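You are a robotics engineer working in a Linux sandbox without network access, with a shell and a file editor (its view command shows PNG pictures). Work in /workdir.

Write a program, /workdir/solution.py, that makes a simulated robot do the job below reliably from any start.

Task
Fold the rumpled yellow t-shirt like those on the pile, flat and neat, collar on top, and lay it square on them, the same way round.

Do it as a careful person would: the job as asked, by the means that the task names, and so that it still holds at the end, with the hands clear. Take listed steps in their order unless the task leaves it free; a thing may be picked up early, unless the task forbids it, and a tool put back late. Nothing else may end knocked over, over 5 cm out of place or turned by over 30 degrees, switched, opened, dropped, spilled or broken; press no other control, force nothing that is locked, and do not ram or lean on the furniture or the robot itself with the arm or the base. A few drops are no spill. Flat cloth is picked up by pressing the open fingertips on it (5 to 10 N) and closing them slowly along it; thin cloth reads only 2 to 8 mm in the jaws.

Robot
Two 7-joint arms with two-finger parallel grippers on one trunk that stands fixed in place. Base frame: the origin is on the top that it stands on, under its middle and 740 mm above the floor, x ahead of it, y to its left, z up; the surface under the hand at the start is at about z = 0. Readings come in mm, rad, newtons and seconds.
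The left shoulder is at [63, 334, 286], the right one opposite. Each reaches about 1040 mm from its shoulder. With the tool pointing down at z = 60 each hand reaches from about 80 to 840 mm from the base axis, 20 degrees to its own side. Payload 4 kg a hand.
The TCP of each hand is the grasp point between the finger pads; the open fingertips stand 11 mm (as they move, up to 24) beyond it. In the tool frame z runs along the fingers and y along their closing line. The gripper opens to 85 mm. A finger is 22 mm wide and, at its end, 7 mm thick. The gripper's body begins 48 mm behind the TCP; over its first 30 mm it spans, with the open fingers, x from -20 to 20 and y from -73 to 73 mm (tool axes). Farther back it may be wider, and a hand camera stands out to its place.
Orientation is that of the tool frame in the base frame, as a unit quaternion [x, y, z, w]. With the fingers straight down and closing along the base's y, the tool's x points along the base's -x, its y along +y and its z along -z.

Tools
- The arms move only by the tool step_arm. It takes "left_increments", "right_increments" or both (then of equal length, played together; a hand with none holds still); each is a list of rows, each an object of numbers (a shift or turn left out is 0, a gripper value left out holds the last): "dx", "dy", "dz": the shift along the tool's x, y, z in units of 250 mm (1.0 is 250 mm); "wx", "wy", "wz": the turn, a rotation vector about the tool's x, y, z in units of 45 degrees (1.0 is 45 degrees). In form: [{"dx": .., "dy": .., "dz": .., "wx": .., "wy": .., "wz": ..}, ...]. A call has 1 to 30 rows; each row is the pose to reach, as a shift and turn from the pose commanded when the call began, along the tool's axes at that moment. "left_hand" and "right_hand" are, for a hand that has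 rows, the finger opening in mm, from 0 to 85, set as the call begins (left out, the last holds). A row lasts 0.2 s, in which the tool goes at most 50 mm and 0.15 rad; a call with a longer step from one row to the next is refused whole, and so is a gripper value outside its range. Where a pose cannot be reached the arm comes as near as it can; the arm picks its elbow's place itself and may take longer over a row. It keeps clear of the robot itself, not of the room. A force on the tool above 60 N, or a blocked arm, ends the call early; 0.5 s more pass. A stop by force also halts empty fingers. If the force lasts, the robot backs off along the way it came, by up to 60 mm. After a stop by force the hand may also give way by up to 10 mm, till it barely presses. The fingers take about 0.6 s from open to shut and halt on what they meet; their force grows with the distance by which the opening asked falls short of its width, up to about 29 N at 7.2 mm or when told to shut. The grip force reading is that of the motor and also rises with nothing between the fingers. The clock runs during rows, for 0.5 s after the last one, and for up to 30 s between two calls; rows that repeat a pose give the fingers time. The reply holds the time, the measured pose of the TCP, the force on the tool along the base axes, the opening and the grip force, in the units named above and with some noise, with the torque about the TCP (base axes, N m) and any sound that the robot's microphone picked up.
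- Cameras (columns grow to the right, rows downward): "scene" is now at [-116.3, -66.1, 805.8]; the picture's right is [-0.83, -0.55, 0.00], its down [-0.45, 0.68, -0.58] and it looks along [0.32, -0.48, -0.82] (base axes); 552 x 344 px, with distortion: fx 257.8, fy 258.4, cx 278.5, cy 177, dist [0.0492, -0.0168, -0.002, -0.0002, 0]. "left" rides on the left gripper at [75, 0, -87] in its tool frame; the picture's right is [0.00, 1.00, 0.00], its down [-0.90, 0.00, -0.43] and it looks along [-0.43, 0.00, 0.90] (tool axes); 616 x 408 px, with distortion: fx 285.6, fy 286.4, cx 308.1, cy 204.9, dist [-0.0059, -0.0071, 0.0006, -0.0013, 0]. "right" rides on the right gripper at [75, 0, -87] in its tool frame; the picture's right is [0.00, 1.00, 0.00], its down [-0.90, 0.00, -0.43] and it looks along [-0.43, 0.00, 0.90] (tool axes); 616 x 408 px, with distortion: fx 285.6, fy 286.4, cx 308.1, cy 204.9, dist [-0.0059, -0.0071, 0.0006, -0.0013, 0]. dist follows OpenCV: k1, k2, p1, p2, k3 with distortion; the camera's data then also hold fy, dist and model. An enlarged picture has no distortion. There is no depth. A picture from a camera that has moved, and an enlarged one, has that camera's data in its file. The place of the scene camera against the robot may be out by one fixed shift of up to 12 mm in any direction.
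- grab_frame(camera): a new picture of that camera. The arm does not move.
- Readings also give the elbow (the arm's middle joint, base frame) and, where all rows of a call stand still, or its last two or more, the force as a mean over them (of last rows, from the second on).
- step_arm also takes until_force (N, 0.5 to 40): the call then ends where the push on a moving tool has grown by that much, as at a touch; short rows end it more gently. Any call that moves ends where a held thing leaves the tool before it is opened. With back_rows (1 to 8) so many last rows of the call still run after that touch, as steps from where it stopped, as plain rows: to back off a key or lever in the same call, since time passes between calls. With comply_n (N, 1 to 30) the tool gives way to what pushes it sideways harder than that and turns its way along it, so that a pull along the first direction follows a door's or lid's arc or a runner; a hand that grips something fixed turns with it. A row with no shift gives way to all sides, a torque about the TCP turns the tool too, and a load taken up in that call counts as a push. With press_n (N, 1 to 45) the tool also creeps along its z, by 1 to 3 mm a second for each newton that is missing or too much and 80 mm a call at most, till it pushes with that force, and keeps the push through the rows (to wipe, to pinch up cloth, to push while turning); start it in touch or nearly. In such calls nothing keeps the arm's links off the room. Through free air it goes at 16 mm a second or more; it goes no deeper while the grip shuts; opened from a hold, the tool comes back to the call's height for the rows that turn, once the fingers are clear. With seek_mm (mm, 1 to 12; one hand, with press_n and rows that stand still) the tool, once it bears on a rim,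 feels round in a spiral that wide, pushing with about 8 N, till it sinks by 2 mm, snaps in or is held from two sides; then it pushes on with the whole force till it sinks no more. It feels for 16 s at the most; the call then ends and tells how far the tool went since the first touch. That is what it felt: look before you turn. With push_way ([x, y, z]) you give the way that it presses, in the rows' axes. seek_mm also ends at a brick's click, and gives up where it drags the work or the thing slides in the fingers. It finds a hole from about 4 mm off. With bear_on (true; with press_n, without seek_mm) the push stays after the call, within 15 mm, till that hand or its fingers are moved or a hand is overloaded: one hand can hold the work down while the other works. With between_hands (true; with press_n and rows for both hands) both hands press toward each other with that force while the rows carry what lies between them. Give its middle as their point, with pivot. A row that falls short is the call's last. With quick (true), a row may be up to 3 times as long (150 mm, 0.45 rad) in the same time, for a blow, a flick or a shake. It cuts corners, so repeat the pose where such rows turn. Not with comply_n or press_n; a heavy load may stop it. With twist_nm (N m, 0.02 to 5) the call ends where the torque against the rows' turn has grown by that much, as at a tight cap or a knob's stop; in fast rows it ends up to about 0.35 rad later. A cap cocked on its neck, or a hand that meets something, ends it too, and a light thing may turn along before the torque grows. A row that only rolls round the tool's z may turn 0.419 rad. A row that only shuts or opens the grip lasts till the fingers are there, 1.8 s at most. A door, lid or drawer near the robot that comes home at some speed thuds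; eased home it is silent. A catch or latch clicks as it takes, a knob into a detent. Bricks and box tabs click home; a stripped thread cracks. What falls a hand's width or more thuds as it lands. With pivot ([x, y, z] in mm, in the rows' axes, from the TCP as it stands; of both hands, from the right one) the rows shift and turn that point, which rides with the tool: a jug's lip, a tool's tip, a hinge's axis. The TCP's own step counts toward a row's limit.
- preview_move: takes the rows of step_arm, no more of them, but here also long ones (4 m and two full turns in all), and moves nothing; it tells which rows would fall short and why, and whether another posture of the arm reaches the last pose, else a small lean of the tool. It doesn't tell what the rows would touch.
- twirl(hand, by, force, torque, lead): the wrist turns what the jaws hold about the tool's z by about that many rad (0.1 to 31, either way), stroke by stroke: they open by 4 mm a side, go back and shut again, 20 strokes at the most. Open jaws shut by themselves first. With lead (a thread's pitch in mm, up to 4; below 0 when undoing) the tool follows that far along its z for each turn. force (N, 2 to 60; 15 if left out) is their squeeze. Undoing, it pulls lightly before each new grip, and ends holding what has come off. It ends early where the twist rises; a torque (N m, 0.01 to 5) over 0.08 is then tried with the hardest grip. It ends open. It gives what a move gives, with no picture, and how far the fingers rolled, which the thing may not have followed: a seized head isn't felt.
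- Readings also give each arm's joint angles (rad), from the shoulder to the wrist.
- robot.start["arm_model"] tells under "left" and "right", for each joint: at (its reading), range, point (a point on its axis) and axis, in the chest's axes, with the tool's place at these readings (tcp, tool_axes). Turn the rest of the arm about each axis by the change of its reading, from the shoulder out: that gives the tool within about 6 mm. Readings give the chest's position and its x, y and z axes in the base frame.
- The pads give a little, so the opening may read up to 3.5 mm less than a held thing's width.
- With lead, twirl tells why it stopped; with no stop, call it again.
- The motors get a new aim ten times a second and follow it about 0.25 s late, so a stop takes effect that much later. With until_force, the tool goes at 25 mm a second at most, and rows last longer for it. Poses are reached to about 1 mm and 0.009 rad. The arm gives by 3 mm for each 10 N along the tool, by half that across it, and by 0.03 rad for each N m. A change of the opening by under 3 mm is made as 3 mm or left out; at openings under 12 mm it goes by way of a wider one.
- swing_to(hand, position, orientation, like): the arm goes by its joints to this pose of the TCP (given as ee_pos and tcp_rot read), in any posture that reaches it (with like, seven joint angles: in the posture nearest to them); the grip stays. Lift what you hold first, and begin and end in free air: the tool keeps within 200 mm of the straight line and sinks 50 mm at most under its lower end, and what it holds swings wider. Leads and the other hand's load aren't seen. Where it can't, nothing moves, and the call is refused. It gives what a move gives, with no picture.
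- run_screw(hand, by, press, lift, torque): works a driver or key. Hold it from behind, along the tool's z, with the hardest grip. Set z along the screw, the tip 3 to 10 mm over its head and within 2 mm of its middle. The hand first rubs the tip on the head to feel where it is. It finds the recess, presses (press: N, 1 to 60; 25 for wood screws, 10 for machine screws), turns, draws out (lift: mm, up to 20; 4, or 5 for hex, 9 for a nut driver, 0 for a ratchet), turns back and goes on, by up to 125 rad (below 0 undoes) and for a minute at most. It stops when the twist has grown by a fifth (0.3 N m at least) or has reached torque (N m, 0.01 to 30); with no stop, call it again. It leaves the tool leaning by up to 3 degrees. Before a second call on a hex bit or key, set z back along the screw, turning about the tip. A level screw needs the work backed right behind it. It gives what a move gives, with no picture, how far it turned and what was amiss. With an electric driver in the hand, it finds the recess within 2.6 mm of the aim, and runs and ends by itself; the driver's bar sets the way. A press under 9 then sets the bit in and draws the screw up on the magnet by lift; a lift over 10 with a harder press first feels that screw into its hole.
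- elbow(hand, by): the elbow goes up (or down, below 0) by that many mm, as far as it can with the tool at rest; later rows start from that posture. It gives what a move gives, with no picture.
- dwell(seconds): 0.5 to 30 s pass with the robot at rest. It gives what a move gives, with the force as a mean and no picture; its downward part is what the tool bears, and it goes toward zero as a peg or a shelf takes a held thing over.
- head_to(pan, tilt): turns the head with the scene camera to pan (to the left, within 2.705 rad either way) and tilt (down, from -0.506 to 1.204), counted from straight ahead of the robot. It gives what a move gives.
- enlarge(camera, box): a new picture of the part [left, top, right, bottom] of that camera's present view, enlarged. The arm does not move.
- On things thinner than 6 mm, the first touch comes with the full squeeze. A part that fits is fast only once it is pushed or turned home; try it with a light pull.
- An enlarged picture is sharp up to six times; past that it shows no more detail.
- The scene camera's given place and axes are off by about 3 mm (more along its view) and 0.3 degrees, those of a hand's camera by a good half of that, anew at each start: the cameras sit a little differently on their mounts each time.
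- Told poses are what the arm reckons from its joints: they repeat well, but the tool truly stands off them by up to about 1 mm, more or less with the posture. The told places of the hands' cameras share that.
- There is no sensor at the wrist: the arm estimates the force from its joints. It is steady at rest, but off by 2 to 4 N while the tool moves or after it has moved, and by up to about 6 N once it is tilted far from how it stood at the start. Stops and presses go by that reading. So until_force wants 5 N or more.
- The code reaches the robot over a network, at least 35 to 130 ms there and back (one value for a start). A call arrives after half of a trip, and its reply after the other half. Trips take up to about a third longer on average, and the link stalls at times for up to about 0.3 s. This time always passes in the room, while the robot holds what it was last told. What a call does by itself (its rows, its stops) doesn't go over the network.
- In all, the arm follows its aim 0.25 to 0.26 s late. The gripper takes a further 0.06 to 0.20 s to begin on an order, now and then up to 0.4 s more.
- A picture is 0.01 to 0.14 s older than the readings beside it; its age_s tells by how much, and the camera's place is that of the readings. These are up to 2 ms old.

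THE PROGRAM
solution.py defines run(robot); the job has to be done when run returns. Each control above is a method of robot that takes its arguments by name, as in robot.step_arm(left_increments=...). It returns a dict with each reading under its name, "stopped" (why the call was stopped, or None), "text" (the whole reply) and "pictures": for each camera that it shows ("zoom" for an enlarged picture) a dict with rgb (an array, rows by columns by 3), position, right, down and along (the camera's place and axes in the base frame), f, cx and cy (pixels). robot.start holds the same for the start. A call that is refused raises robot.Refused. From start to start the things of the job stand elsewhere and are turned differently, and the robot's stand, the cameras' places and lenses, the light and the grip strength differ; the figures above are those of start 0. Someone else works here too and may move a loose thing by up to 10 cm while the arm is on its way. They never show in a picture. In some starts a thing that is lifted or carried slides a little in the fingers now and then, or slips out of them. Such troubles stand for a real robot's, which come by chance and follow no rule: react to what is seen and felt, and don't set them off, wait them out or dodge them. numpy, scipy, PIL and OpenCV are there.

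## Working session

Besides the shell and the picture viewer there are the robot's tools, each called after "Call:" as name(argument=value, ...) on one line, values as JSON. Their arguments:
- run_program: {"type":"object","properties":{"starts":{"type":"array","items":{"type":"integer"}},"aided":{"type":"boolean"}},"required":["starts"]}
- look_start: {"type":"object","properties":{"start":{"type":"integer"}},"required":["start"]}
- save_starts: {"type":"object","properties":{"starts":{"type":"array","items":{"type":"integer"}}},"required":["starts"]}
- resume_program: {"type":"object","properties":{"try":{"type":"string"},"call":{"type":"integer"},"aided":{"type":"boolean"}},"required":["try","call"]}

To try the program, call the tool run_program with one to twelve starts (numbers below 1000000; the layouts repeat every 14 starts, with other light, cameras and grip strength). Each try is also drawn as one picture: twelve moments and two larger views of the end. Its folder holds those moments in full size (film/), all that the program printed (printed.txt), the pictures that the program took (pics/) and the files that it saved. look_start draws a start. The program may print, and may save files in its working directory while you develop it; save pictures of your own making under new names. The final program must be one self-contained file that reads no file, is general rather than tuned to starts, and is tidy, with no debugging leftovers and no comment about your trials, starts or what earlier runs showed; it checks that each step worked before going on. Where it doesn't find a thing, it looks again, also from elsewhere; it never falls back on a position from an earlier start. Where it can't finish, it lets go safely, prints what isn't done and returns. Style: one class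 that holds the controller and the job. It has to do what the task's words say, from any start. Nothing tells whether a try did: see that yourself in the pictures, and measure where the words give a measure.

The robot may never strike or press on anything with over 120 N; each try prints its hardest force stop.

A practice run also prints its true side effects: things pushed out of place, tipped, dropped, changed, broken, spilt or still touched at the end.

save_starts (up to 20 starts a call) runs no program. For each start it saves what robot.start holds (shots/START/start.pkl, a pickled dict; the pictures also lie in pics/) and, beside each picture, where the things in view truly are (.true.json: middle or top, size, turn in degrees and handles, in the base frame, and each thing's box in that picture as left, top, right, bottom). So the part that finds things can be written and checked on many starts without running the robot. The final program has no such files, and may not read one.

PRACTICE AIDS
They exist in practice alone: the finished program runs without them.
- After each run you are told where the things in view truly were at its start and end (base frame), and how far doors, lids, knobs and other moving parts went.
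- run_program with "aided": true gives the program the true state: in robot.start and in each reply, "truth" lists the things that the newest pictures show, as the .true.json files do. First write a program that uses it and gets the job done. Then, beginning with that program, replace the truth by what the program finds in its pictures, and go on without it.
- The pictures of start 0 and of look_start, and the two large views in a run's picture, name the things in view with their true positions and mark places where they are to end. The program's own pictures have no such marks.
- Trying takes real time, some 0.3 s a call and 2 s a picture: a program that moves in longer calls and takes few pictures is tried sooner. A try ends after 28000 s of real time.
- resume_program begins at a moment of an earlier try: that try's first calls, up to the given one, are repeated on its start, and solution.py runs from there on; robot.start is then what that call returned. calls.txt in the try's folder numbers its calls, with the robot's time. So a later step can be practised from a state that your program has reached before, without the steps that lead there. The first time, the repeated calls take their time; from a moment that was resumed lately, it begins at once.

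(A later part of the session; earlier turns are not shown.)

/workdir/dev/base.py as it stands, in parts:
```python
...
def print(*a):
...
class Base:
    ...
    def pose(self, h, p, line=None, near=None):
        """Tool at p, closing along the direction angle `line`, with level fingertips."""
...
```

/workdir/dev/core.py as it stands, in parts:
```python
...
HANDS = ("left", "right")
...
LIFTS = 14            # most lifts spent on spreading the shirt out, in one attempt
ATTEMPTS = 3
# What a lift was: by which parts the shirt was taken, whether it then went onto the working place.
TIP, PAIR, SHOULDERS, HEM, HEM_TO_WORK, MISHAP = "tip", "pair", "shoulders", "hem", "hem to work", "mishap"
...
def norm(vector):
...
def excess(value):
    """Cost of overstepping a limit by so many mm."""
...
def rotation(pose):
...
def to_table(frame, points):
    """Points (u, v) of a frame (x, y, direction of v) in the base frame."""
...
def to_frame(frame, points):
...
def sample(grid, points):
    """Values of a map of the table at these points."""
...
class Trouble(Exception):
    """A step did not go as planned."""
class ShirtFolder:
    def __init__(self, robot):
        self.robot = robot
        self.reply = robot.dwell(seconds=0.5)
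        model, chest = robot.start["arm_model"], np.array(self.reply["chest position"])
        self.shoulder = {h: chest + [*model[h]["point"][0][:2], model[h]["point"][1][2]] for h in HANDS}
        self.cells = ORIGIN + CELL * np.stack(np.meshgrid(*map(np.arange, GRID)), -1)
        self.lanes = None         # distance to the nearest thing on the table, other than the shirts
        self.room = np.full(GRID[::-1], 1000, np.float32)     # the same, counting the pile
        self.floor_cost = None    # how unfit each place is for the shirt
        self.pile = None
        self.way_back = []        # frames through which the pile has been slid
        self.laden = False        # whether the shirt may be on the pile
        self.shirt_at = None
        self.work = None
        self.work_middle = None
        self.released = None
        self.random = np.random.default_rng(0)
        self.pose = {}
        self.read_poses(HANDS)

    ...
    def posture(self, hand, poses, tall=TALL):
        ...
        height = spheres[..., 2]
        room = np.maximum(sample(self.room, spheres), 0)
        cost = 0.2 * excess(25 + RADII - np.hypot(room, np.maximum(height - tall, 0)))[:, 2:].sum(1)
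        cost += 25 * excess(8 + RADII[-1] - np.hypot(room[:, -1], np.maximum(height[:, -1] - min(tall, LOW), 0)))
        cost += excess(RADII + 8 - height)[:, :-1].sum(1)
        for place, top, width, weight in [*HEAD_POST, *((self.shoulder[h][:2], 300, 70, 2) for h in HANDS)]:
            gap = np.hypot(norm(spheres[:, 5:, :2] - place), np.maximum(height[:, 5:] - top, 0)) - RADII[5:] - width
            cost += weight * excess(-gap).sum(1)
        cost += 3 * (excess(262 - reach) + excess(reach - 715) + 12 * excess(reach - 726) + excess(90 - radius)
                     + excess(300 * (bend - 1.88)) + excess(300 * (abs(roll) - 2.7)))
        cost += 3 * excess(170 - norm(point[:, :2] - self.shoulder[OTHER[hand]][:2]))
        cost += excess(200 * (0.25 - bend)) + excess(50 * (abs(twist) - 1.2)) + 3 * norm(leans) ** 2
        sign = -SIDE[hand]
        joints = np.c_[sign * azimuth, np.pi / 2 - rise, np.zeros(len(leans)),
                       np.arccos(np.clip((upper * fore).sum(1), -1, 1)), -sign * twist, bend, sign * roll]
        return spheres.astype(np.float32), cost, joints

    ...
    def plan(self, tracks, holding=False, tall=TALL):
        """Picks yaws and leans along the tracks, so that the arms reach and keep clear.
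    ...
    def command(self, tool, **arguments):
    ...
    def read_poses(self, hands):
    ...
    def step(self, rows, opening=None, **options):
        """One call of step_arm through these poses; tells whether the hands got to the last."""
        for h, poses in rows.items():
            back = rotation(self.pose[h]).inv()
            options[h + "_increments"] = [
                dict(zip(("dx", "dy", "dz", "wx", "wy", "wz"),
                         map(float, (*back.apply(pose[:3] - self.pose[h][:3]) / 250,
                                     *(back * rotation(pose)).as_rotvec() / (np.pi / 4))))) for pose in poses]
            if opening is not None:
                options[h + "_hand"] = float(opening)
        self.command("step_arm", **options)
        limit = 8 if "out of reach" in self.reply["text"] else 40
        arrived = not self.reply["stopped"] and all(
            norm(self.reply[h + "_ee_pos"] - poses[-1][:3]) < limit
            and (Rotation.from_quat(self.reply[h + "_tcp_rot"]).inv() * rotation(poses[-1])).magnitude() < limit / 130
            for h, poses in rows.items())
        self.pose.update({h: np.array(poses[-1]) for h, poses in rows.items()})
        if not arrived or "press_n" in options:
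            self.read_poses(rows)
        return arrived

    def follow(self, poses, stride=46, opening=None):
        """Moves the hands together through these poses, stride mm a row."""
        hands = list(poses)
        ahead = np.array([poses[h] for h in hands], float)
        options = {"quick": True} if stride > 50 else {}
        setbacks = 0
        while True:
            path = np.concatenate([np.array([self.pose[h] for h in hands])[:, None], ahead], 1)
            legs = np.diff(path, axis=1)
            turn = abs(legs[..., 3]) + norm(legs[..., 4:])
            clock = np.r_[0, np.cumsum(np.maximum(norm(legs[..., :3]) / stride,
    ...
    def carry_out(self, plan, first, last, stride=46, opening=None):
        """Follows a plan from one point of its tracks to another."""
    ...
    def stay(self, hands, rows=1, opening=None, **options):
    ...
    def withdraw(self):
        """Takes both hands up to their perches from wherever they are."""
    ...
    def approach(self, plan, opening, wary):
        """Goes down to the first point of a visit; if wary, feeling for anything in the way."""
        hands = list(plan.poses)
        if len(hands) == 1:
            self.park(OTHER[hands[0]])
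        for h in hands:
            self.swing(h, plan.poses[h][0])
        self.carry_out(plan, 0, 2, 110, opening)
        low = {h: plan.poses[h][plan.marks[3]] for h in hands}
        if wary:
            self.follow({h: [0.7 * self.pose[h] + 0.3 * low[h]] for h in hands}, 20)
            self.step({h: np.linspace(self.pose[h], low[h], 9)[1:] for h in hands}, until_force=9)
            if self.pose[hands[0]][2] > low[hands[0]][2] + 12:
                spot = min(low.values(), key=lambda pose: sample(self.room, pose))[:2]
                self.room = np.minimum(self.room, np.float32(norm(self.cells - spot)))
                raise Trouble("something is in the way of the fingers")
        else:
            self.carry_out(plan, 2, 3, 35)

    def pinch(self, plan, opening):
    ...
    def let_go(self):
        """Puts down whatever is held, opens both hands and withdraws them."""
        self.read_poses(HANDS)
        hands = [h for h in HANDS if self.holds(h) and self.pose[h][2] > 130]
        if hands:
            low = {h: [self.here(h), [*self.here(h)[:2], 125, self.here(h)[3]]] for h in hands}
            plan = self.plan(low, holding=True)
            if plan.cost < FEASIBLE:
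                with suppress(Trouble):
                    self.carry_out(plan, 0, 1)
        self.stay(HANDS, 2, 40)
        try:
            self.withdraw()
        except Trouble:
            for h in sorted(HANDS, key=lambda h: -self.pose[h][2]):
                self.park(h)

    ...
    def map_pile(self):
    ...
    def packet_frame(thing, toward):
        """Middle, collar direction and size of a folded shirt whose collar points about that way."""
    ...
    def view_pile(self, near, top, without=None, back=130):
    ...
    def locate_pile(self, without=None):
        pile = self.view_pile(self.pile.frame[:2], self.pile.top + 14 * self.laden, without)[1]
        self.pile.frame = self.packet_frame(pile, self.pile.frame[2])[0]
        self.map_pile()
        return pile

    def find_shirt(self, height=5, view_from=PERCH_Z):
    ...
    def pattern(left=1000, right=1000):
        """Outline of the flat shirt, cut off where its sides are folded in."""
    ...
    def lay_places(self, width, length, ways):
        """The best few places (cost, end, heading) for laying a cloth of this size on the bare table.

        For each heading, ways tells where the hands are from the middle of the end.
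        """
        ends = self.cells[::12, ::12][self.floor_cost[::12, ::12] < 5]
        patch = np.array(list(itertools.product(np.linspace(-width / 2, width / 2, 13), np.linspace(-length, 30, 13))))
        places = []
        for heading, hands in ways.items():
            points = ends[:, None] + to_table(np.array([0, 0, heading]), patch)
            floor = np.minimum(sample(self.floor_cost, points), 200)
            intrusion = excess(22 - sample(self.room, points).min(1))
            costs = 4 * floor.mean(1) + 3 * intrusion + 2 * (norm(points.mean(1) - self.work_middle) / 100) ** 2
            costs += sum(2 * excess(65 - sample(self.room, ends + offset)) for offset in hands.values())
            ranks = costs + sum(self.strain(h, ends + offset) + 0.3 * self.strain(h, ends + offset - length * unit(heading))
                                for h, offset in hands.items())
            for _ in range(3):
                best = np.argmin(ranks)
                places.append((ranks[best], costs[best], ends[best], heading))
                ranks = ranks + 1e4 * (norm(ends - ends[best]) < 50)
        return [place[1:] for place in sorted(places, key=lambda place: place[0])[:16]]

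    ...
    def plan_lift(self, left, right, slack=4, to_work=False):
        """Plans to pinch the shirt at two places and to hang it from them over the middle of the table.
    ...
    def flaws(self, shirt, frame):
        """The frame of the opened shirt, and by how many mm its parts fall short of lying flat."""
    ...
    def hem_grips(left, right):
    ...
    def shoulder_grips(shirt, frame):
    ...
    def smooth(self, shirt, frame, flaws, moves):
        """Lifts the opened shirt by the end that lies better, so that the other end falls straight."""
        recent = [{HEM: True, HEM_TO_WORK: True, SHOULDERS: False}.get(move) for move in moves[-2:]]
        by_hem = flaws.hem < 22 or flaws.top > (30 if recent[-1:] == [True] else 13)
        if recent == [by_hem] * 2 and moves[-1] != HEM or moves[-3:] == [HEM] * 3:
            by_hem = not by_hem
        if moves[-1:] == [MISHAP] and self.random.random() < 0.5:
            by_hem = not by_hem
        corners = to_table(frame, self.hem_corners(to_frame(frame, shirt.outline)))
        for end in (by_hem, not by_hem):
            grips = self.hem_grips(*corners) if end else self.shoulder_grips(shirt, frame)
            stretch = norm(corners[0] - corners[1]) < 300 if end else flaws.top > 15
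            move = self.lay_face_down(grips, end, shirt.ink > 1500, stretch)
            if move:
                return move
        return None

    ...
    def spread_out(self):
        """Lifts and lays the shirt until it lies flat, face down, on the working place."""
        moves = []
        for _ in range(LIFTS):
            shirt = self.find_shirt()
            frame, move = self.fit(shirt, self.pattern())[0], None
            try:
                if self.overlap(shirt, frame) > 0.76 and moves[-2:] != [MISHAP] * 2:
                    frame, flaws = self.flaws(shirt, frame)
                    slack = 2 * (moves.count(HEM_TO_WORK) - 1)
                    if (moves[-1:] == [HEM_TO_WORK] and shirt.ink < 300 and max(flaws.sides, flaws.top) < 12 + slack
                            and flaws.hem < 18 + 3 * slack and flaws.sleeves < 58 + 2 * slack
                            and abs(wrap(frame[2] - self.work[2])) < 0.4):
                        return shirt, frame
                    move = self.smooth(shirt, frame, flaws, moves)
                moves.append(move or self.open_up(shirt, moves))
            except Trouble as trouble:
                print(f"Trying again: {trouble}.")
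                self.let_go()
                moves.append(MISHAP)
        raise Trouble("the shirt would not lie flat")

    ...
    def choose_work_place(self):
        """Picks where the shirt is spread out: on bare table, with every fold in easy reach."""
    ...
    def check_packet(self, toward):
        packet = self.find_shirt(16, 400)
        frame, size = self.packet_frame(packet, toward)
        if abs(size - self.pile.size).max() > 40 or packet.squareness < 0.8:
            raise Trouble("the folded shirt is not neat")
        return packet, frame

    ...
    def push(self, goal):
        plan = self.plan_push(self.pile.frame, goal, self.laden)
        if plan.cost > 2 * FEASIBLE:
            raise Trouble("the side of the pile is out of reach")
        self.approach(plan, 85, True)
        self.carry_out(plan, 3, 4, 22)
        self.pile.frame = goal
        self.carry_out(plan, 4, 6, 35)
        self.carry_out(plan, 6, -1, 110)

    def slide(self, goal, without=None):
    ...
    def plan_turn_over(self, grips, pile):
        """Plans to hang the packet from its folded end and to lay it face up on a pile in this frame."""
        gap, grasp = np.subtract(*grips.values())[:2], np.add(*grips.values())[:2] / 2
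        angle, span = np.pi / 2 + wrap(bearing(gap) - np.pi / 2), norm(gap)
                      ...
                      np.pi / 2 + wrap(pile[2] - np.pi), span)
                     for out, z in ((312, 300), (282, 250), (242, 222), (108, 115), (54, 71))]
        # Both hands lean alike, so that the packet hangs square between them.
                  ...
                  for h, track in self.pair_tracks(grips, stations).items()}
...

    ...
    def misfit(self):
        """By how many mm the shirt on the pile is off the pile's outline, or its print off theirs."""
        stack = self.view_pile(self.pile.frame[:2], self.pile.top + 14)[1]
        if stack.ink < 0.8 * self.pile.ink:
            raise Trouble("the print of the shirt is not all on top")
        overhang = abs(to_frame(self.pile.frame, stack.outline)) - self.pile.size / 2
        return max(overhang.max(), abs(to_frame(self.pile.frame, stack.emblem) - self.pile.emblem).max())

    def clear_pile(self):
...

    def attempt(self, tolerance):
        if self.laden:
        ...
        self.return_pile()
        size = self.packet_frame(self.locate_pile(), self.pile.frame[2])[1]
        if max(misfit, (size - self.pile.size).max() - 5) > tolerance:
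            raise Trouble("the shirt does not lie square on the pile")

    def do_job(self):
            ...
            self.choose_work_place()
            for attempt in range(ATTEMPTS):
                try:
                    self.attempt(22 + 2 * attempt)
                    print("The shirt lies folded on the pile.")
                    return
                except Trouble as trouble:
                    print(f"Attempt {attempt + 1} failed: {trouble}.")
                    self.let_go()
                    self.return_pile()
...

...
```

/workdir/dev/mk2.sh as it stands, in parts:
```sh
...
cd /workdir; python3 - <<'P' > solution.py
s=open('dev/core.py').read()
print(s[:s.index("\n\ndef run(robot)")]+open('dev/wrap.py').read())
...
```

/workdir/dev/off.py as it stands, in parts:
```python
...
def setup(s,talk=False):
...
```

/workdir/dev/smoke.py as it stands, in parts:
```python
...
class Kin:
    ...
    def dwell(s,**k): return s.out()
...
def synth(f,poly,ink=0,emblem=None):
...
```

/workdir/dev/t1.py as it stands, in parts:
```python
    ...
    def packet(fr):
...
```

View /workdir/v/s.png

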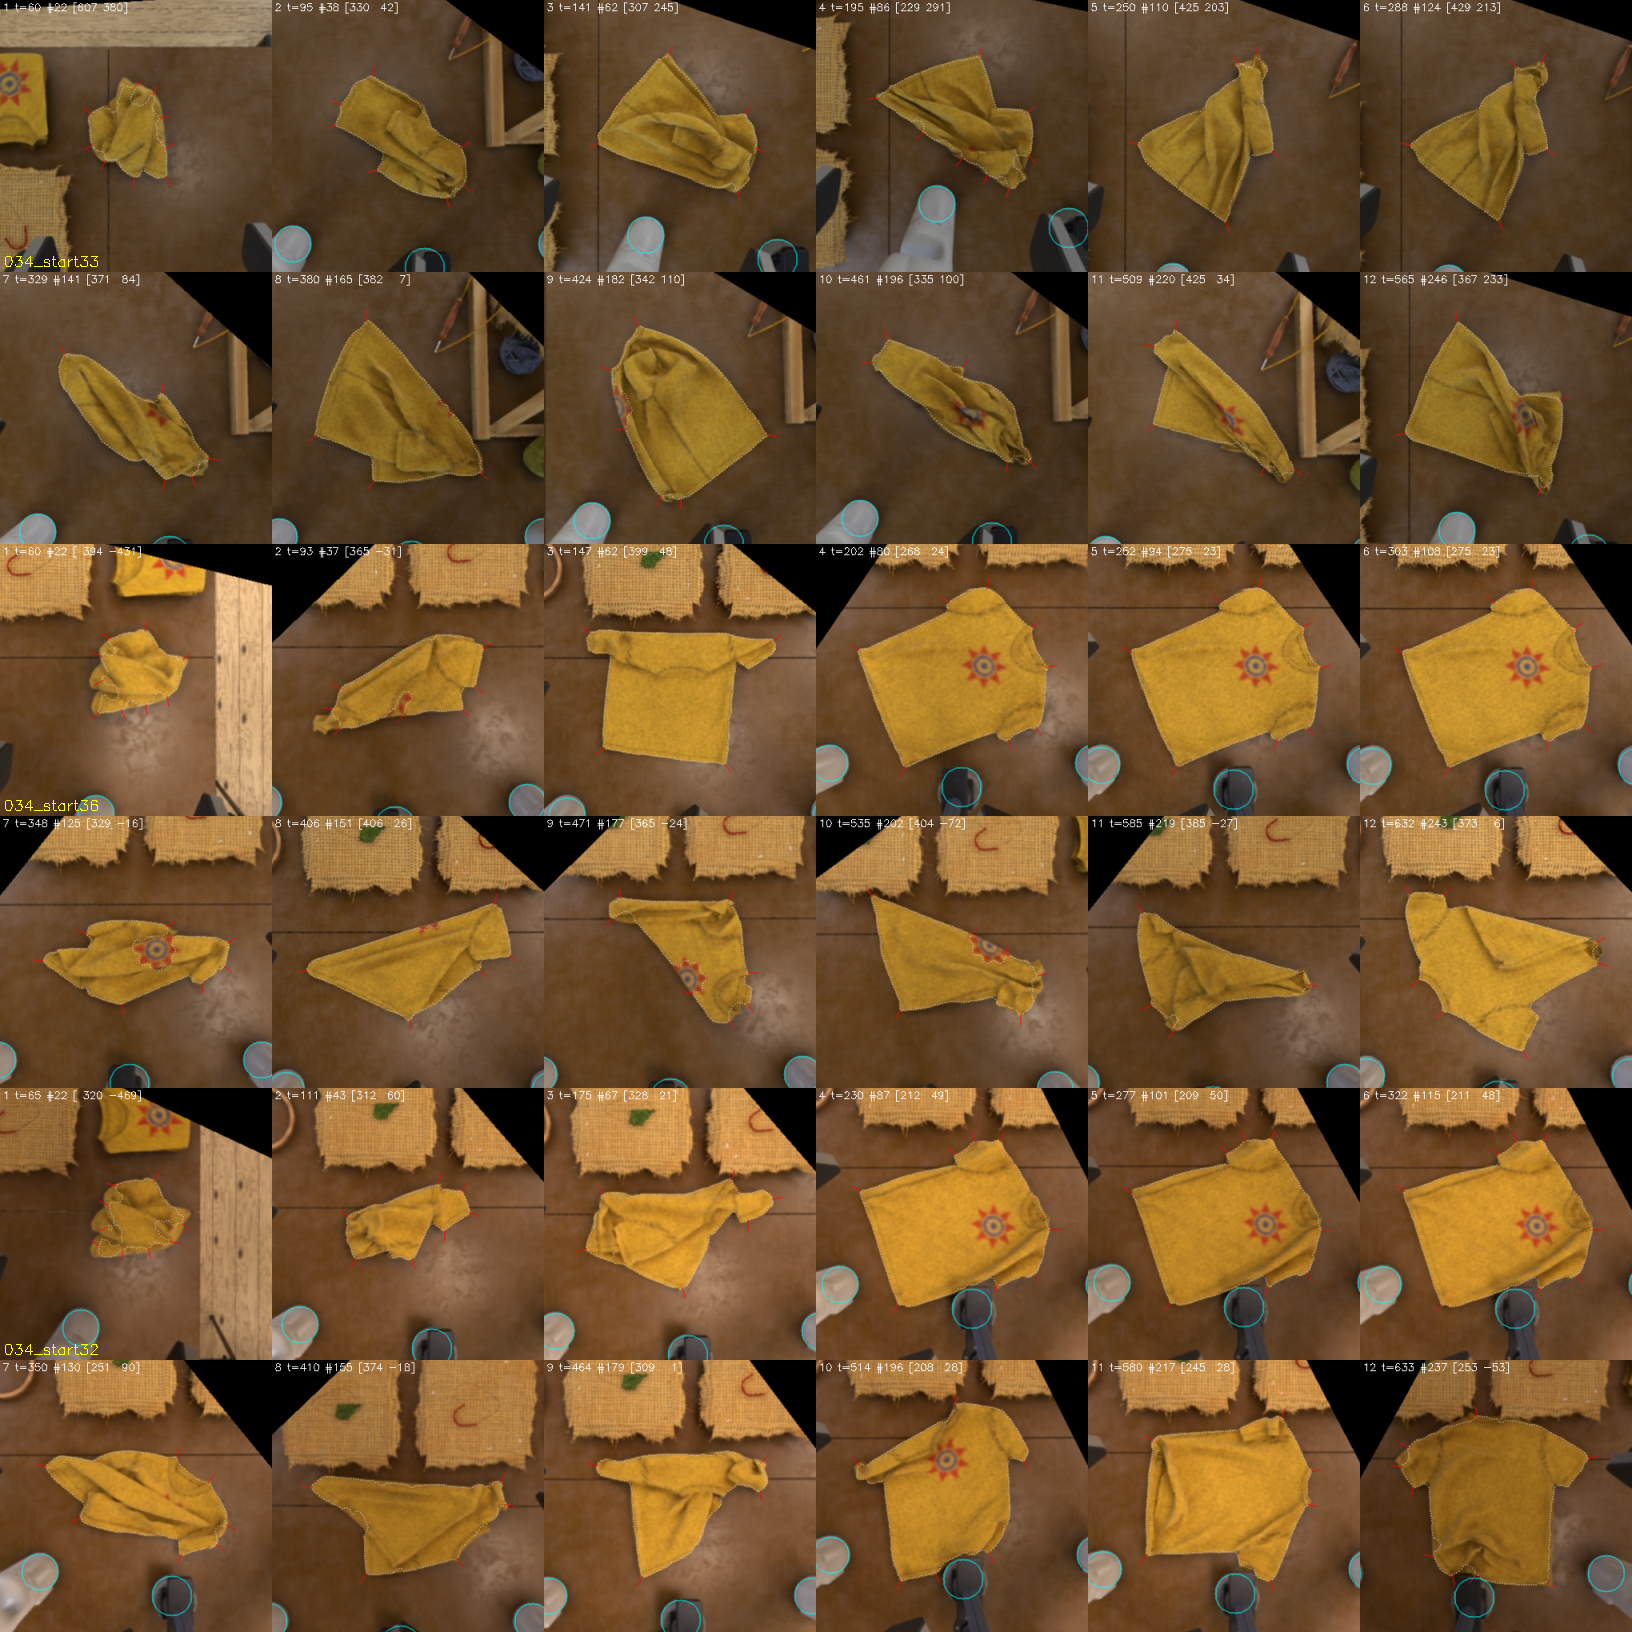

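```bash
cd /workdir; cp dev/core.py dev/core_v6.py; python3 - <<'P'
s=open('dev/core.py').read()
def rep(a,b,n=1):
    global s
    assert s.count(a)==n,(s.count(a),a)
    s=s.replace(a,b)
rep("""        cost += 3 * (excess(262 - reach) + excess(reach - 715) + 12 * excess(reach - 726) + excess(90 - radius)
                     + excess(300 * (bend - 1.88)) + excess(300 * (abs(roll) - 2.7)))
""","""        cost += 3 * (excess(262 - reach) + 25 * excess(250 - reach) + excess(reach - 715) + 12 * excess(reach - 726)
                     + excess(90 - radius) + excess(300 * (bend - 1.88)) + excess(300 * (abs(roll) - 2.7)))
""")
rep("""        limit = 8 if "out of reach" in self.reply["text"] else 40
        arrived = not self.reply["stopped"] and all(
            norm(self.reply[h + "_ee_pos"] - poses[-1][:3]) < limit
            and (Rotation.from_quat(self.reply[h + "_tcp_rot"]).inv() * rotation(poses[-1])).magnitude() < limit / 130
            for h, poses in rows.items())
        self.pose.update({h: np.array(poses[-1]) for h, poses in rows.items()})
        if not arrived or "press_n" in options:
            self.read_poses(rows)
        return arrived
""","""        self.pose.update({h: np.array(poses[-1]) for h, poses in rows.items()})
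        stopped, self.slipped = self.reply["stopped"], "left the tool" in self.reply["text"]
        lagging = "quick" in options and "out of reach" not in self.reply["text"]
        if "press_n" not in options and (stopped or not self.arrived(rows, 40 if lagging else 8)):
            self.command("dwell", seconds=0.5)
        arrived = not stopped and self.arrived(rows, 40 if lagging else 8)
        if not arrived or "press_n" in options:
            self.read_poses(rows)
        return arrived

    def arrived(self, hands, limit):
        return all(norm(self.reply[h + "_ee_pos"] - self.pose[h][:3]) < limit
                   and (Rotation.from_quat(self.reply[h + "_tcp_rot"]).inv() * rotation(self.pose[h])).magnitude() < limit / 100
                   for h in hands)
""")
open('dev/core.py','w').write(s)
P
grep -h -o -E 'STOPPED stopped in row [0-9]+ \([a-z ]+\): [a-z ]{10,50}' runs/034_*/log.txt | sed -E 's/row [0-9]+//' | sort | uniq -c; grep -h -o -E 'NOTE.{0,200}' runs/034_*/log.txt | grep -v 'stopped in' | sed -E 's/[0-9.]+/N/g' | sort | uniq -c | sort -rn | head -20; grep -B8 -A4 'TROUBLE in lift' runs/034_start38/log.txt | cut -c1-380
```

```text
     14 STOPPED stopped in  (left hand): the force on the tool changed by as much as was as
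      1 STOPPED stopped in  (left hand): the held thing left the tool
      3 STOPPED stopped in  (right hand): the arm was blocked
     45 STOPPED stopped in  (right hand): the force on the tool changed by as much as was as
      9 STOPPED stopped in  (right hand): the held thing left the tool
     17 NOTE ['left hand out of reach, approached as far as the arm can: row N (row N: joint N at its end (N is at the shoulder); short by N mm and N rad)']
      1 NOTE ['left hand out of reach, approached as far as the arm can: row N (row N: joint N, N at its end (N is at the shoulder); short by N mm and N rad)']
  #75 [183.9] step 3 {'press_n': 7} |l [259, 112, 31] F=[1.1, 1.4, 6.9] w=38.8 g=0.9 j=[1.0, 0.5, 0.2, 2.4, -0.3, 0.2, 1.3] |r [464, -126, 25] F=[-1.6, 1.7, 7.0] w=38.1 g=1.1 j=[0.6, 0.7, 0.2, 1.8, -0.3, 0.6, 0.8] 
  #76 [189.7] step 2 {'press_n': 7, 'left_hand': 0.0, 'right_hand': 0.0} |l [259, 111, 33] F=[1.5, -0.5, 6.0] w=3.7 g=7.1 j=[1.0, 0.5, 0.2, 2.4, -0.3, 0.3, 1.3] |r [464, -125, 27] F=[0.3, 3.7, 6.4] w=3.1 g=27.7 j=[0.6, 0.7, 0.2, 1.8, -0.3, 0.6, 0.8] 
  #77 [191.8] step 3 {} |l [258, 112, 36] F=[0.3, 0.6, 2.8] w=3.1 g=6.0 j=[1.0, 0.5, 0.2, 2.4, -0.3, 0.3, 1.2] |r [464, -126, 28] F=[0.1, 2.3, 0.6] w=3.1 g=27.9 j=[0.6, 0.7, 0.2, 1.8, -0.2, 0.6, 0.8] 
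   poses {'left': array([258.71, 112.7 ,  28.  ,   1.4 ,   0.  ,  -0.  ]), 'right': array([ 463.55, -126.5 ,   28.  ,    4.19,    0.  ,    0.  ])}
  #78 [194.6] step 11 {} |l [312, 155, 488] F=[-0.9, -0.4, -1.0] w=2.4 g=4.2 j=[0.9, 0.0, 0.3, 1.3, -0.0, 1.9, 1.9] |r [311, -157, 487] F=[-1.4, 0.7, -0.1] w=3.1 g=27.3 j=[0.9, 0.0, 0.3, 1.3, 0.0, 1.9, -0.3] 
  #79 [197.3] step 23 {'until_force': 5.5} |l [313, 211, 488] F=[-1.3, -0.1, -0.3] w=0.0 g=19.8 j=[0.8, -0.1, 0.4, 1.3, 0.0, 1.9, 2.0] |r [312, -213, 487] F=[-1.6, 0.3, 0.7] w=3.1 g=27.9 j=[0.8, -0.1, 0.3, 1.3, 0.0, 1.9, -0.1] STOPPED stopped in row 12 (left hand): the held thing left the tool; the commanded pose is now the measured one
    NOTE ['stopped in row 12 (left hand): the held thing left the tool; the commanded pose is now the measured one']
  #80 [198.1] step 1 {} |l [313, 206, 488] F=[-0.6, 0.3, -0.1] w=0.0 g=22.7 j=[0.9, -0.1, 0.4, 1.3, 0.0, 1.9, 2.0] |r [312, -207, 487] F=[-0.5, 0.6, -0.7] w=3.1 g=28.1 j=[0.8, -0.1, 0.3, 1.3, 0.0, 1.9, -0.1] 
  TROUBLE in lift the shirt slipped out of the fingers
  TROUBLE in open_up the shirt slipped out of the fingers
[198s 791r] > let_go ()
  #81 [200.4] step 8 {} |r [312, -207, 125] F=[-0.6, 1.2, 0.3] w=3.1 g=27.7 j=[0.7, 0.2, 0.3, 2.3, -0.1, 0.6, 0.1] 
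  #82 [201.9] step 2 {'left_hand': 40.0, 'right_hand': 40.0} |l [313, 206, 488] F=[-0.5, 0.4, -0.2] w=40.1 g=0.2 j=[0.8, -0.1, 0.4, 1.3, 0.0, 1.9, 2.0] |r [312, -207, 125] F=[-0.4, 1.4, 0.3] w=40.5 g=0.1 j=[0.7, 0.2, 0.3, 2.3, -0.1, 0.6, 0.1] 
```

```bash
cd /workdir; python3 - <<'P'
s=open('dev/core.py').read()
def rep(a,b,n=1):
    global s
    assert s.count(a)==n,(s.count(a),a)
    s=s.replace(a,b)
rep("""        stopped, self.slipped = self.reply["stopped"], "left the tool" in self.reply["text"]
        lagging = "quick" in options and "out of reach" not in self.reply["text"]
        if "press_n" not in options and (stopped or not self.arrived(rows, 40 if lagging else 8)):
            self.command("dwell", seconds=0.5)
        arrived = not stopped and self.arrived(rows, 40 if lagging else 8)
        if not arrived or "press_n" in options:
            self.read_poses(rows)
        return arrived

    def arrived(self, hands, limit):
        return all(""","""        stopped, text = self.reply["stopped"], self.reply["text"]
        limit = 40 if "quick" in options and "out of reach" not in text else 8
        if "blocked" in text or not (stopped or "press_n" in options or self.on_course(rows, limit)):
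            self.command("dwell", seconds=0.5)
        arrived = not stopped and self.on_course(rows, limit)
        if not arrived or "press_n" in options:
            self.read_poses(rows)
        return arrived

    def on_course(self, hands, limit):
        \"\"\"Whether the hands are within so many mm, and hundredths of a rad, of their poses.\"\"\"
        return all(""")
rep("""        self.carry_out(plan, 0, 2, 110, opening)
        low = {h: plan.poses[h][plan.marks[3]] for h in hands}
        if wary:
            self.follow({h: [0.7 * self.pose[h] + 0.3 * low[h]] for h in hands}, 20)
            self.step({h: np.linspace(self.pose[h], low[h], 9)[1:] for h in hands}, until_force=9)
            if self.pose[hands[0]][2] > low[hands[0]][2] + 12:
                spot = min(low.values(), key=lambda pose: sample(self.room, pose))[:2]
                self.room = np.minimum(self.room, np.float32(norm(self.cells - spot)))
                raise Trouble("something is in the way of the fingers")
        else:
            self.carry_out(plan, 2, 3, 35)
""","""        self.carry_out(plan, 0, 1, 110, opening)
        self.carry_out(plan, 1, 2)
        if not wary:
            return self.carry_out(plan, 2, 3, 35)
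        low = {h: plan.poses[h][plan.marks[3]] for h in hands}
        self.follow({h: [0.7 * self.pose[h] + 0.3 * low[h]] for h in hands}, 20)
        self.step({h: np.linspace(self.pose[h], low[h], 9)[1:] for h in hands}, until_force=9)
        if max(self.pose[h][2] - low[h][2] for h in hands) > leeway:
            spot = min(low.values(), key=lambda pose: sample(self.room, pose))[:2]
            self.room = np.minimum(self.room, np.float32(norm(self.cells - spot)))
            raise Trouble("something is in the way of the fingers")
""")
open('dev/core.py','w').write(s)
P
grep -h -A8 '> push' runs/03[34]_*/log.txt | grep until_force | cut -c1-200 | awk '{print $9,$10,$11,$12,$13,$14,$15, $NF}' | head -70; echo; grep -h -B1 "press_n': 7} " runs/034_*/log.txt | grep until_force | cut -c1-250 | head -30
```

```text
-484, 17] F=[0.8, -2.2, -0.2] w=85.1 g=0.0 0.2]
-650, 17] F=[-0.3, -1.8, -1.8] w=85.1 g=0.1 -0.6]
-226, 18] F=[2.0, -1.0, -0.3] w=85.1 g=0.0 -1.7]
-506, 18] F=[1.2, -1.0, -1.8] w=85.1 g=0.0 0.6]
807, 18] F=[0.6, 0.5, 0.8] w=85.2 g=0.1 -1.1]
205, 17] F=[-0.1, 1.1, 0.5] w=85.2 g=0.0 -1.7]
805, 18] F=[-1.7, -0.7, 0.3] w=85.2 g=0.1 -1.1]
107, 18] F=[-2.7, -1.1, 0.7] w=84.8 g=0.0 -1.9]
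803, 18] F=[-0.6, 0.4, -1.1] w=85.2 g=0.1 -1.1]
199, 18] F=[-0.1, 1.0, -0.2] w=85.2 g=0.1 -1.7]
-481, 11] F=[-0.2, 0.3, 1.6] w=85.1 g=0.6 changed
-653, 18] F=[0.5, -0.6, 1.6] w=85.1 g=0.1 -0.6]
-193, 18] F=[1.6, 1.0, 1.1] w=85.1 g=0.0 -1.7]
-490, 18] F=[0.6, -0.6, 0.9] w=85.1 g=0.0 0.5]
810, 18] F=[-2.4, 0.8, -1.0] w=85.2 g=0.0 -0.9]
227, 18] F=[-1.7, 1.1, 0.6] w=85.2 g=0.0 -1.7]
-488, 39] F=[0.7, -0.2, 0.3] w=85.2 g=0.0 0.2]
-481, 31] F=[-0.7, -0.4, 1.2] w=85.2 g=0.4 change
-483, 31] F=[-0.4, -2.2, 1.1] w=85.2 g=0.1 change
-486, 31] F=[-0.2, -2.0, 0.5] w=85.2 g=0.1 change
-498, 28] F=[0.2, -1.1, 1.5] w=85.2 g=0.3 changed
-502, 18] F=[0.5, -1.5, 0.8] w=84.9 g=0.0 0.2]
-494, 35] F=[2.1, 0.0, -0.3] w=85.2 g=0.5 change
-497, 35] F=[1.3, -0.1, -1.7] w=85.2 g=0.2 chang
-481, 43] F=[-1.9, 0.4, 2.9] w=85.2 g=0.0 0.2]
-480, 33] F=[-4.2, 0.4, 3.4] w=85.2 g=0.5 changed
-478, 33] F=[-3.1, 1.5, 3.6] w=85.2 g=0.2 changed
-484, 33] F=[-2.5, -1.1, 3.3] w=85.2 g=0.2 change
-497, 30] F=[-2.6, 1.0, 3.2] w=85.2 g=0.2 changed
-496, 31] F=[-2.4, -1.1, 0.7] w=85.2 g=0.1 change
-499, 29] F=[-1.2, 0.3, 4.7] w=85.2 g=0.5 changed
809, 18] F=[0.3, 0.6, 0.2] w=85.1 g=0.0 -1.1]
188, 18] F=[-0.4, 1.2, -0.4] w=84.9 g=0.1 -1.8]
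806, 18] F=[-0.9, 1.5, 0.4] w=85.3 g=0.1 -1.1]
166, 18] F=[0.2, 0.7, 1.3] w=85.3 g=0.0 -1.8]
812, 18] F=[-0.2, 1.8, 0.3] w=85.3 g=0.0 -0.9]
232, 18] F=[-0.5, 0.7, 1.2] w=85.0 g=0.1 -1.7]
-488, 39] F=[-0.8, 1.7, 0.2] w=85.3 g=0.1 0.2]
-481, 31] F=[-0.7, 1.6, 0.9] w=85.3 g=0.3 changed
-482, 31] F=[-0.4, 2.0, 2.2] w=85.3 g=0.1 changed
-483, 31] F=[-1.3, 1.7, 1.7] w=85.3 g=0.1 changed
-497, 30] F=[-1.4, 0.1, 0.8] w=85.3 g=0.6 changed
-500, 18] F=[-1.1, 1.5, 0.0] w=85.3 g=0.0 0.2]
-495, 34] F=[0.5, 1.9, 2.7] w=85.3 g=0.3 changed
-493, 34] F=[-1.1, -0.1, 1.2] w=85.3 g=0.5 chang
-582, 24] F=[-0.6, -1.3, 2.0] w=85.2 g=0.2 chang
-752, 18] F=[0.9, 0.0, 0.8] w=85.2 g=0.1 -0.9]
-146, 18] F=[0.5, 1.3, 0.8] w=85.2 g=0.1 -1.7]
-596, 18] F=[1.1, 0.3, 1.5] w=85.2 g=0.1 1.1]
-481, 18] F=[0.0, 0.7, 1.0] w=85.0 g=0.1 0.3]
-655, 18] F=[0.8, 1.5, 0.6] w=85.0 g=0.0 -0.6]
-167, 18] F=[-0.3, 1.4, 1.2] w=85.0 g=0.2 -1.7]
-516, 18] F=[-0.4, 0.9, 1.1] w=85.0 g=0.0 1.1]
806, 17] F=[0.7, -2.3, 2.7] w=85.1 g=0.1 -1.1]
183, 17] F=[-0.8, 0.2, 1.1] w=85.1 g=0.0 -1.8]

  #132 [345.5] step 8 {'until_force': 9} |l [370, 240, 28] F=[1.0, -0.8, 0.6] w=26.4 g=0.1 j=[0.4, 0.6, 0.1, 2.3, -0.2, 0.3, 1.1] |r [516, -37, 29] F=[-0.2, -0.4, 3.6] w=26.4 g=0.3 j=[0.8, 0.9, 0.0, 1.4, 0.4, 1.0, 1.0] 
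  #222 [597.2] step 8 {'until_force': 9} |l [399, -128, 28] F=[-0.6, -1.3, 1.9] w=32.3 g=0.0 j=[1.1, 0.9, 0.2, 1.4, -0.3, 0.9, 1.9] |r [138, -126, 28] F=[-0.3, 1.1, 0.6] w=32.3 g=0.1 j=[0.1, 0.8, -0.7, 2.5, 0.3, 0.2, -1.4] 
  #225 [526.6] step 8 {'until_force': 9} |l [395, 192, 28] F=[0.2, 2.9, 1.7] w=38.3 g=0.0 j=[0.5, 0.6, 0.2, 2.1, -0.3, 0.4, -0.7] |r [272, -120, 29] F=[1.9, -2.2, 3.2] w=37.1 g=0.5 j=[1.3, 0.6, 0.3, 2.4, 1.0, 0.2, 0.6] 
  #101 [244.6] step 8 {'until_force': 9} |l [543, 71, 28] F=[-0.5, -0.5, 1.9] w=25.9 g=0.3 j=[0.7, 0.9, 0.3, 1.5, -0.3, 0.8, -0.9] |r [285, -99, 28] F=[1.1, 0.5, 1.7] w=25.6 g=0.1 j=[0.9, 0.7, 0.2, 2.0, -0.2, 0.8, 0.1] 
  #99 [251.6] step 8 {'until_force': 9} |l [370, 271, 28] F=[0.3, -0.8, 1.1] w=26.4 g=0.1 j=[0.2, 0.6, 0.1, 2.3, -0.1, 0.3, 0.9] |r [606, 56, 28] F=[-1.2, 1.3, 3.9] w=26.0 g=0.1 j=[0.8, 1.2, 0.2, 0.8, 0.2, 1.2, 1.3] 
  #223 [602.0] step 8 {'until_force': 9} |l [336, 237, 28] F=[0.1, -1.8, -0.7] w=25.9 g=0.1 j=[0.5, 0.6, 0.2, 2.3, -0.2, 0.3, -2.1] |r [490, -21, 30] F=[-1.0, 0.9, 5.6] w=25.9 g=0.3 j=[0.9, 0.9, 0.1, 1.4, 0.3, 1.0, 1.0] 
```

```bash
cd /workdir; python3 - <<'P'
s=open('dev/core.py').read()
def rep(a,b,n=1):
    global s
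    assert s.count(a)==n,(s.count(a),a)
    s=s.replace(a,b)
rep("> leeway:","> 11:")
rep("""        if not wary:
            return self.carry_out(plan, 2, 3, 35)
""","""        if not wary:
            self.carry_out(plan, 2, 3, 35)
            return
""")
rep("        self.stay(HANDS, 2, 40)\n","        self.stay(HANDS, 2, np.clip(max(self.reply[h + \"_width\"] for h in HANDS), 40, 85))\n")
rep("""        if moves[-1:] == [MISHAP] and self.random.random() < 0.5:
            by_hem = not by_hem
""","""        if len(list(itertools.takewhile(MISHAP.__eq__, reversed(moves)))) % 2:
            by_hem = not by_hem
""")
rep("moves[-2:] != [MISHAP] * 2:","moves[-4:] != [MISHAP] * 4:")
rep("""            intrusion = excess(22 - sample(self.room, points).min(1))
""","""            intrusion = excess(22 - sample(self.room, points).min(1)) + excess(65 - norm(points).min(1))
""")
rep("""        self.pile.frame = self.packet_frame(pile, self.pile.frame[2])[0]
        self.map_pile()
        return pile
""","""        frame, size = self.packet_frame(pile, self.pile.frame[2])
        if abs(size - self.pile.size).max() > 40:
            raise Trouble("the pile is not square")
        self.pile.frame = frame
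        self.map_pile()
        return size
""")
rep("""            with suppress(Trouble):
                self.locate_pile(without)
""","""            # A shirt that lies badly on the pile may hide its outline.
            with suppress(*[Trouble] * self.laden):
                self.locate_pile(without)
""")
rep("""        self.pile.frame = goal
        self.carry_out(plan, 4, 6, 35)
""","""        self.pile.frame = goal
        self.map_pile()
        self.carry_out(plan, 4, 6, 35)
""")
rep("""        if abs(size - self.pile.size).max() > 40 or packet.squareness < 0.8:
""","""        if abs(size - self.pile.size).max() > 25 + 4 * self.failures or packet.squareness < 0.895 - 0.015 * self.failures:
""")
rep("((312, 300), (282, 250), (242, 222), (108, 115), (54, 71))","((317, 300), (287, 250), (247, 222), (113, 115), (59, 71))")
rep('''        """By how many mm the shirt on the pile is off the pile's outline, or its print off theirs."""
        stack = self.view_pile(self.pile.frame[:2], self.pile.top + 14)[1]
        if stack.ink < 0.8 * self.pile.ink:
            raise Trouble("the print of the shirt is not all on top")
        overhang = abs(to_frame(self.pile.frame, stack.outline)) - self.pile.size / 2
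        return max(overhang.max(), abs(to_frame(self.pile.frame, stack.emblem) - self.pile.emblem).max())
''','''        """By how many mm the shirt on the pile stands out over the pile's outline."""
        stack = self.view_pile(self.pile.frame[:2], self.pile.top + 14)[1]
        if stack.ink < 0.8 * self.pile.ink or abs(to_frame(self.pile.frame, stack.emblem) - self.pile.emblem).max() > 32:
            raise Trouble("the print of the shirt does not lie like those on the pile")
        return (abs(to_frame(self.pile.frame, stack.outline)) - self.pile.size / 2).max()
''')
rep("""    def attempt(self, tolerance):""","""    def attempt(self):""")
rep("""        size = self.packet_frame(self.locate_pile(), self.pile.frame[2])[1]
        if max(misfit, (size - self.pile.size).max() - 5) > tolerance:
""","""        if max(misfit, (self.locate_pile() - self.pile.size).max() - 10) > 19 + 2 * self.failures:
""")
rep("""            for attempt in range(ATTEMPTS):
                try:
                    self.attempt(22 + 2 * attempt)
                    print("The shirt lies folded on the pile.")
                    return
                except Trouble as trouble:
                    print(f"Attempt {attempt + 1} failed: {trouble}.")
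""","""            while self.failures < ATTEMPTS:
                try:
                    self.attempt()
                    print("The shirt lies folded on the pile.")
                    return
                except Trouble as trouble:
                    self.failures += 1
                    print(f"Attempt {self.failures} failed: {trouble}.")
""")
rep("""        self.shirt_at = None
""","""        self.failures = 0
        self.shirt_at = None
""")
rep("ATTEMPTS = 3","ATTEMPTS = 4")
open('dev/core.py','w').write(s)
P
cat dev/t14.py; cat > dev/t19.py <<'P'
import sys; sys.path.insert(0,'/workdir/dev')
from smoke import *
for s in map(int,sys.argv[1:]):
    f,heap,pic=setup(s); f.robot=Kin(f.robot.start); f.reply=f.robot.dwell(); f.withdraw()
    f.choose_work_place(); print(s,f.work,f.work_middle)
    for d in ((0,0,0),(-15,10,0),(10,-15,.05)):
        fr=f.work+d
        sh=synth(f,to_table(fr,f.pattern()),4700)
        hem=f.hem_grips(*to_table(fr,[(158,0),(-158,0)])); so=f.shoulder_grips(sh,fr)
        print('  hem down/up',[round(f.plan_lift(*g,5).cost) if np.isfinite(f.plan_lift(*g,5).cost) else -1 for g in (hem,hem[::-1])],'shoulders down/up',[round(min(f.plan_lift(*g,8).cost,9999)) for g in (so,so[::-1])])
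    fl=f.finish_lay
    def lay(plan,mid): print('    lay',round(plan.cost),mid,{h:p[plan.marks[-4]][:2] for h,p in plan.poses.items()}); fl(plan,mid)
    f.finish_lay=lay
    sh=synth(f,to_table(f.work,f.pattern()),4700)
    for up in (1,0):
      sh.ink=4700*up
      for moves in (['hem to work'],['hem to work','mishap']):
        try: print('  face up',up,moves,f.smooth(sh,*f.flaws(sh,f.work),moves))
        except Trouble as e: print('  trouble',e); f.let_go()
P
export OMP_NUM_THREADS=1; nproc; for s in 0 4 11 2 7; do python3 dev/t19.py $s > /tmp/t19_$s.txt 2>&1 & done; wait; cat /tmp/t19_{0,4,11,2,7}.txt
```

```text
import sys; sys.path.insert(0,'dev')
from smoke import *
ims=[]
for s in map(int,sys.argv[1:]):
    f,heap,pic=setup(s); f.robot=Kin(f.robot.start); f.reply=f.robot.dwell(); f.withdraw()
    t=time.time(); f.choose_work_place(); print(s,'work',f.work,'mid',f.work_middle,round(time.time()-t),[round(c) for c in f.work_costs(f.work)])
    im=f.overhead(pic,0)[0].astype(np.uint8).copy(); im[f.room<0]//=2
    cv2.polylines(im,[np.array([px(p) for p in to_table(f.work,f.pattern())])],True,(255,255,255),1)
    def fin(plan,middle):
        e=[P[plan.marks[-4]][:2] for P in plan.poses.values()]
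        print('     cost',round(plan.cost),'ends',np.round(e).tolist(),'mid',np.round(middle),round(time.time()-t,1))
        c=tuple(int(x) for x in np.random.randint(80,255,3))
        cv2.polylines(im,[np.array([px(p) for p in (*e,2.2*middle-1.2*np.mean(e,0))])],True,c,1)
    f.finish_lay=fin
    def hang(span):
        g=[(*(f.work_middle+[0,k*span/2]),TOUCH_Z,k*1.2) for k in (1,-1)]
        p=f.plan_lift(*g); f.pose={h:P[-1] for h,P in p.poses.items()}; return round(p.cost)
    angles=np.pi/2+np.linspace(-1.2,1.2,9)
    for span in (240,330,420,440,520):
        print('  span',span,hang(span)); t=time.time()
        f.lay_down(span,330 if span>430 else 420,[(a,a+k*np.pi/2) for a in angles for k in (1,-1)])
    for name,ang,sg,L,at in (('sh direct',np.linspace(.1,np.pi-.1,11),-1,390,1),('hem ind',np.array([-0.25,0,0.15,np.pi-.15,np.pi,np.pi+.25]),-1,430,0),('sh ind',np.array([-0.25,0,0.15,np.pi-.15,np.pi,np.pi+.25]),1,390,1)):
        print('  ',name,hang(285)); t=time.time(); f.lay_down(285,L,list(zip(ang,ang+sg*np.pi/2)),at)
    f.withdraw(); heap.depth=depth_map(heap.mask); t=time.time()
    def pin(plan,o):
        (h,P),=plan.poses.items(); print('   draw',h,round(plan.cost),P[plan.marks[3]],P[plan.marks[-4]],round(time.time()-t)); raise Trouble
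    f.pinch=pin
    with suppress(Trouble): f.draw_out(f.choose_tip(heap,f.tips(heap)))
    print(f.shirt_at)
    ims.append(cv2.resize(up(im),None,fx=0.8,fy=0.8))
sheet(ims,3,f'v/s{sys.argv[1]}.png')
1
0 [198.   216.    -1.19] [300.   6.]
  hem down/up [2, 83] shoulders down/up [7, 18]
  hem down/up [4, 87] shoulders down/up [4, 12]
  hem down/up [2, -1] shoulders down/up [20, 9999]
    lay 17 [297.32  80.53] {'left': array([137.32, -97.88]), 'right': array([ 415.68, -126.12])}
  face up 1 ['hem to work'] hem
    lay 7 [294.5 -16. ] {'left': array([470.  , 114.65]), 'right': array([ 467.  , -146.65])}
  face up 1 ['hem to work', 'mishap'] shoulders
    lay 10 [279.77  11.76] {'left': array([335.85, 256.1 ]), 'right': array([ 70.56, 149.9 ])}
  face up 0 ['hem to work'] hem to work
    lay 5 [294.5 -16. ] {'left': array([467.  , 114.65]), 'right': array([ 467.  , -146.65])}
  face up 0 ['hem to work', 'mishap'] shoulders
4 [136.   224.    -1.13] [254.   0.]
  hem down/up [8, -1] shoulders down/up [35, 9999]
  hem down/up [11, -1] shoulders down/up [18, 9999]
  hem down/up [6, -1] shoulders down/up [281, 9999]
    lay 577 [253.87 219.48] {'left': array([341.98,  -3.49]), 'right': array([70.02, 67.49])}
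  trouble there is no room to lay the shirt down
    lay 79 [186.58  58.04] {'left': array([ 103.04, -141.42]), 'right': array([356.96, -79.58])}
  face up 1 ['hem to work', 'mishap'] shoulders
    lay 25 [229.87  25.03] {'left': array([274.7 , 272.54]), 'right': array([ 18.24, 150.14])}
  face up 0 ['hem to work'] hem to work
    lay 7 [158.04 -37.12] {'left': array([360.99,  37.41]), 'right': array([ 291.01, -213.41])}
  face up 0 ['hem to work', 'mishap'] shoulders
11 [246.   224.    -1.25] [350.  -2.]
  hem down/up [3, 45] shoulders down/up [5, 8]
  hem down/up [30, 88] shoulders down/up [5, 8]
  hem down/up [2, 26] shoulders down/up [5, 10]
    lay 9 [315.37  15.22] {'left': array([386.88, 256.06]), 'right': array([113.94, 165.37])}
  face up 1 ['hem to work'] hem to work
    lay 6 [334.52 -31.54] {'left': array([344.76, 187.27]), 'right': array([544.24,  17.73])}
  face up 1 ['hem to work', 'mishap'] shoulders
    lay 8 [315.37  15.22] {'left': array([386.88, 256.06]), 'right': array([113.94, 165.37])}
  face up 0 ['hem to work'] hem to work
    lay 6 [334.52 -31.54] {'left': array([344.76, 187.27]), 'right': array([544.24,  20.73])}
  face up 0 ['hem to work', 'mishap'] shoulders
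2 [184.     8.     0.56] [396. 128.]
  hem down/up [4, -1] shoulders down/up [8, 9999]
  hem down/up [4, -1] shoulders down/up [6, 9999]
  hem down/up [8, -1] shoulders down/up [8, 9999]
    lay 15 [345.08 152.67] {'left': array([236.71, 368.66]), 'right': array([514.29, 316.34])}
  face up 1 ['hem to work'] hem
    lay 39 [378.58 173.96] {'left': array([549.06, 311.56]), 'right': array([297.94, 370.44])}
  face up 1 ['hem to work', 'mishap'] shoulders
    lay 14 [370.4  124.86] {'left': array([121.88, 135.22]), 'right': array([ 272.84, -107.34])}
  face up 0 ['hem to work'] hem to work
    lay 4 [324.01 126.6 ] {'left': array([397.22, 333.09]), 'right': array([539.78, 114.91])}
  face up 0 ['hem to work', 'mishap'] shoulders
7 [182.    -8.     0.69] [396. 138.]
  hem down/up [19, -1] shoulders down/up [17, 9999]
  hem down/up [10, -1] shoulders down/up [14, 9999]
  hem down/up [52, -1] shoulders down/up [17, 9999]
    lay 59 [417.08 175.33] {'left': array([589.83,   5.74]), 'right': array([302.17, -37.74])}
  face up 1 ['hem to work'] hem
    lay 16 [424.23 170.47] {'left': array([527.48, 360.57]), 'right': array([271.52, 321.43])}
  face up 1 ['hem to work', 'mishap'] shoulders
    lay 19 [351.67 132.04] {'left': array([100.21, 110.1 ]), 'right': array([ 285.39, -105.27])}
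  face up 0 ['hem to work'] hem to work
    lay 10 [358.52 184.46] {'left': array([365.86, 406.19]), 'right': array([565.14, 236.81])}
  face up 0 ['hem to work', 'mishap'] shoulders
```

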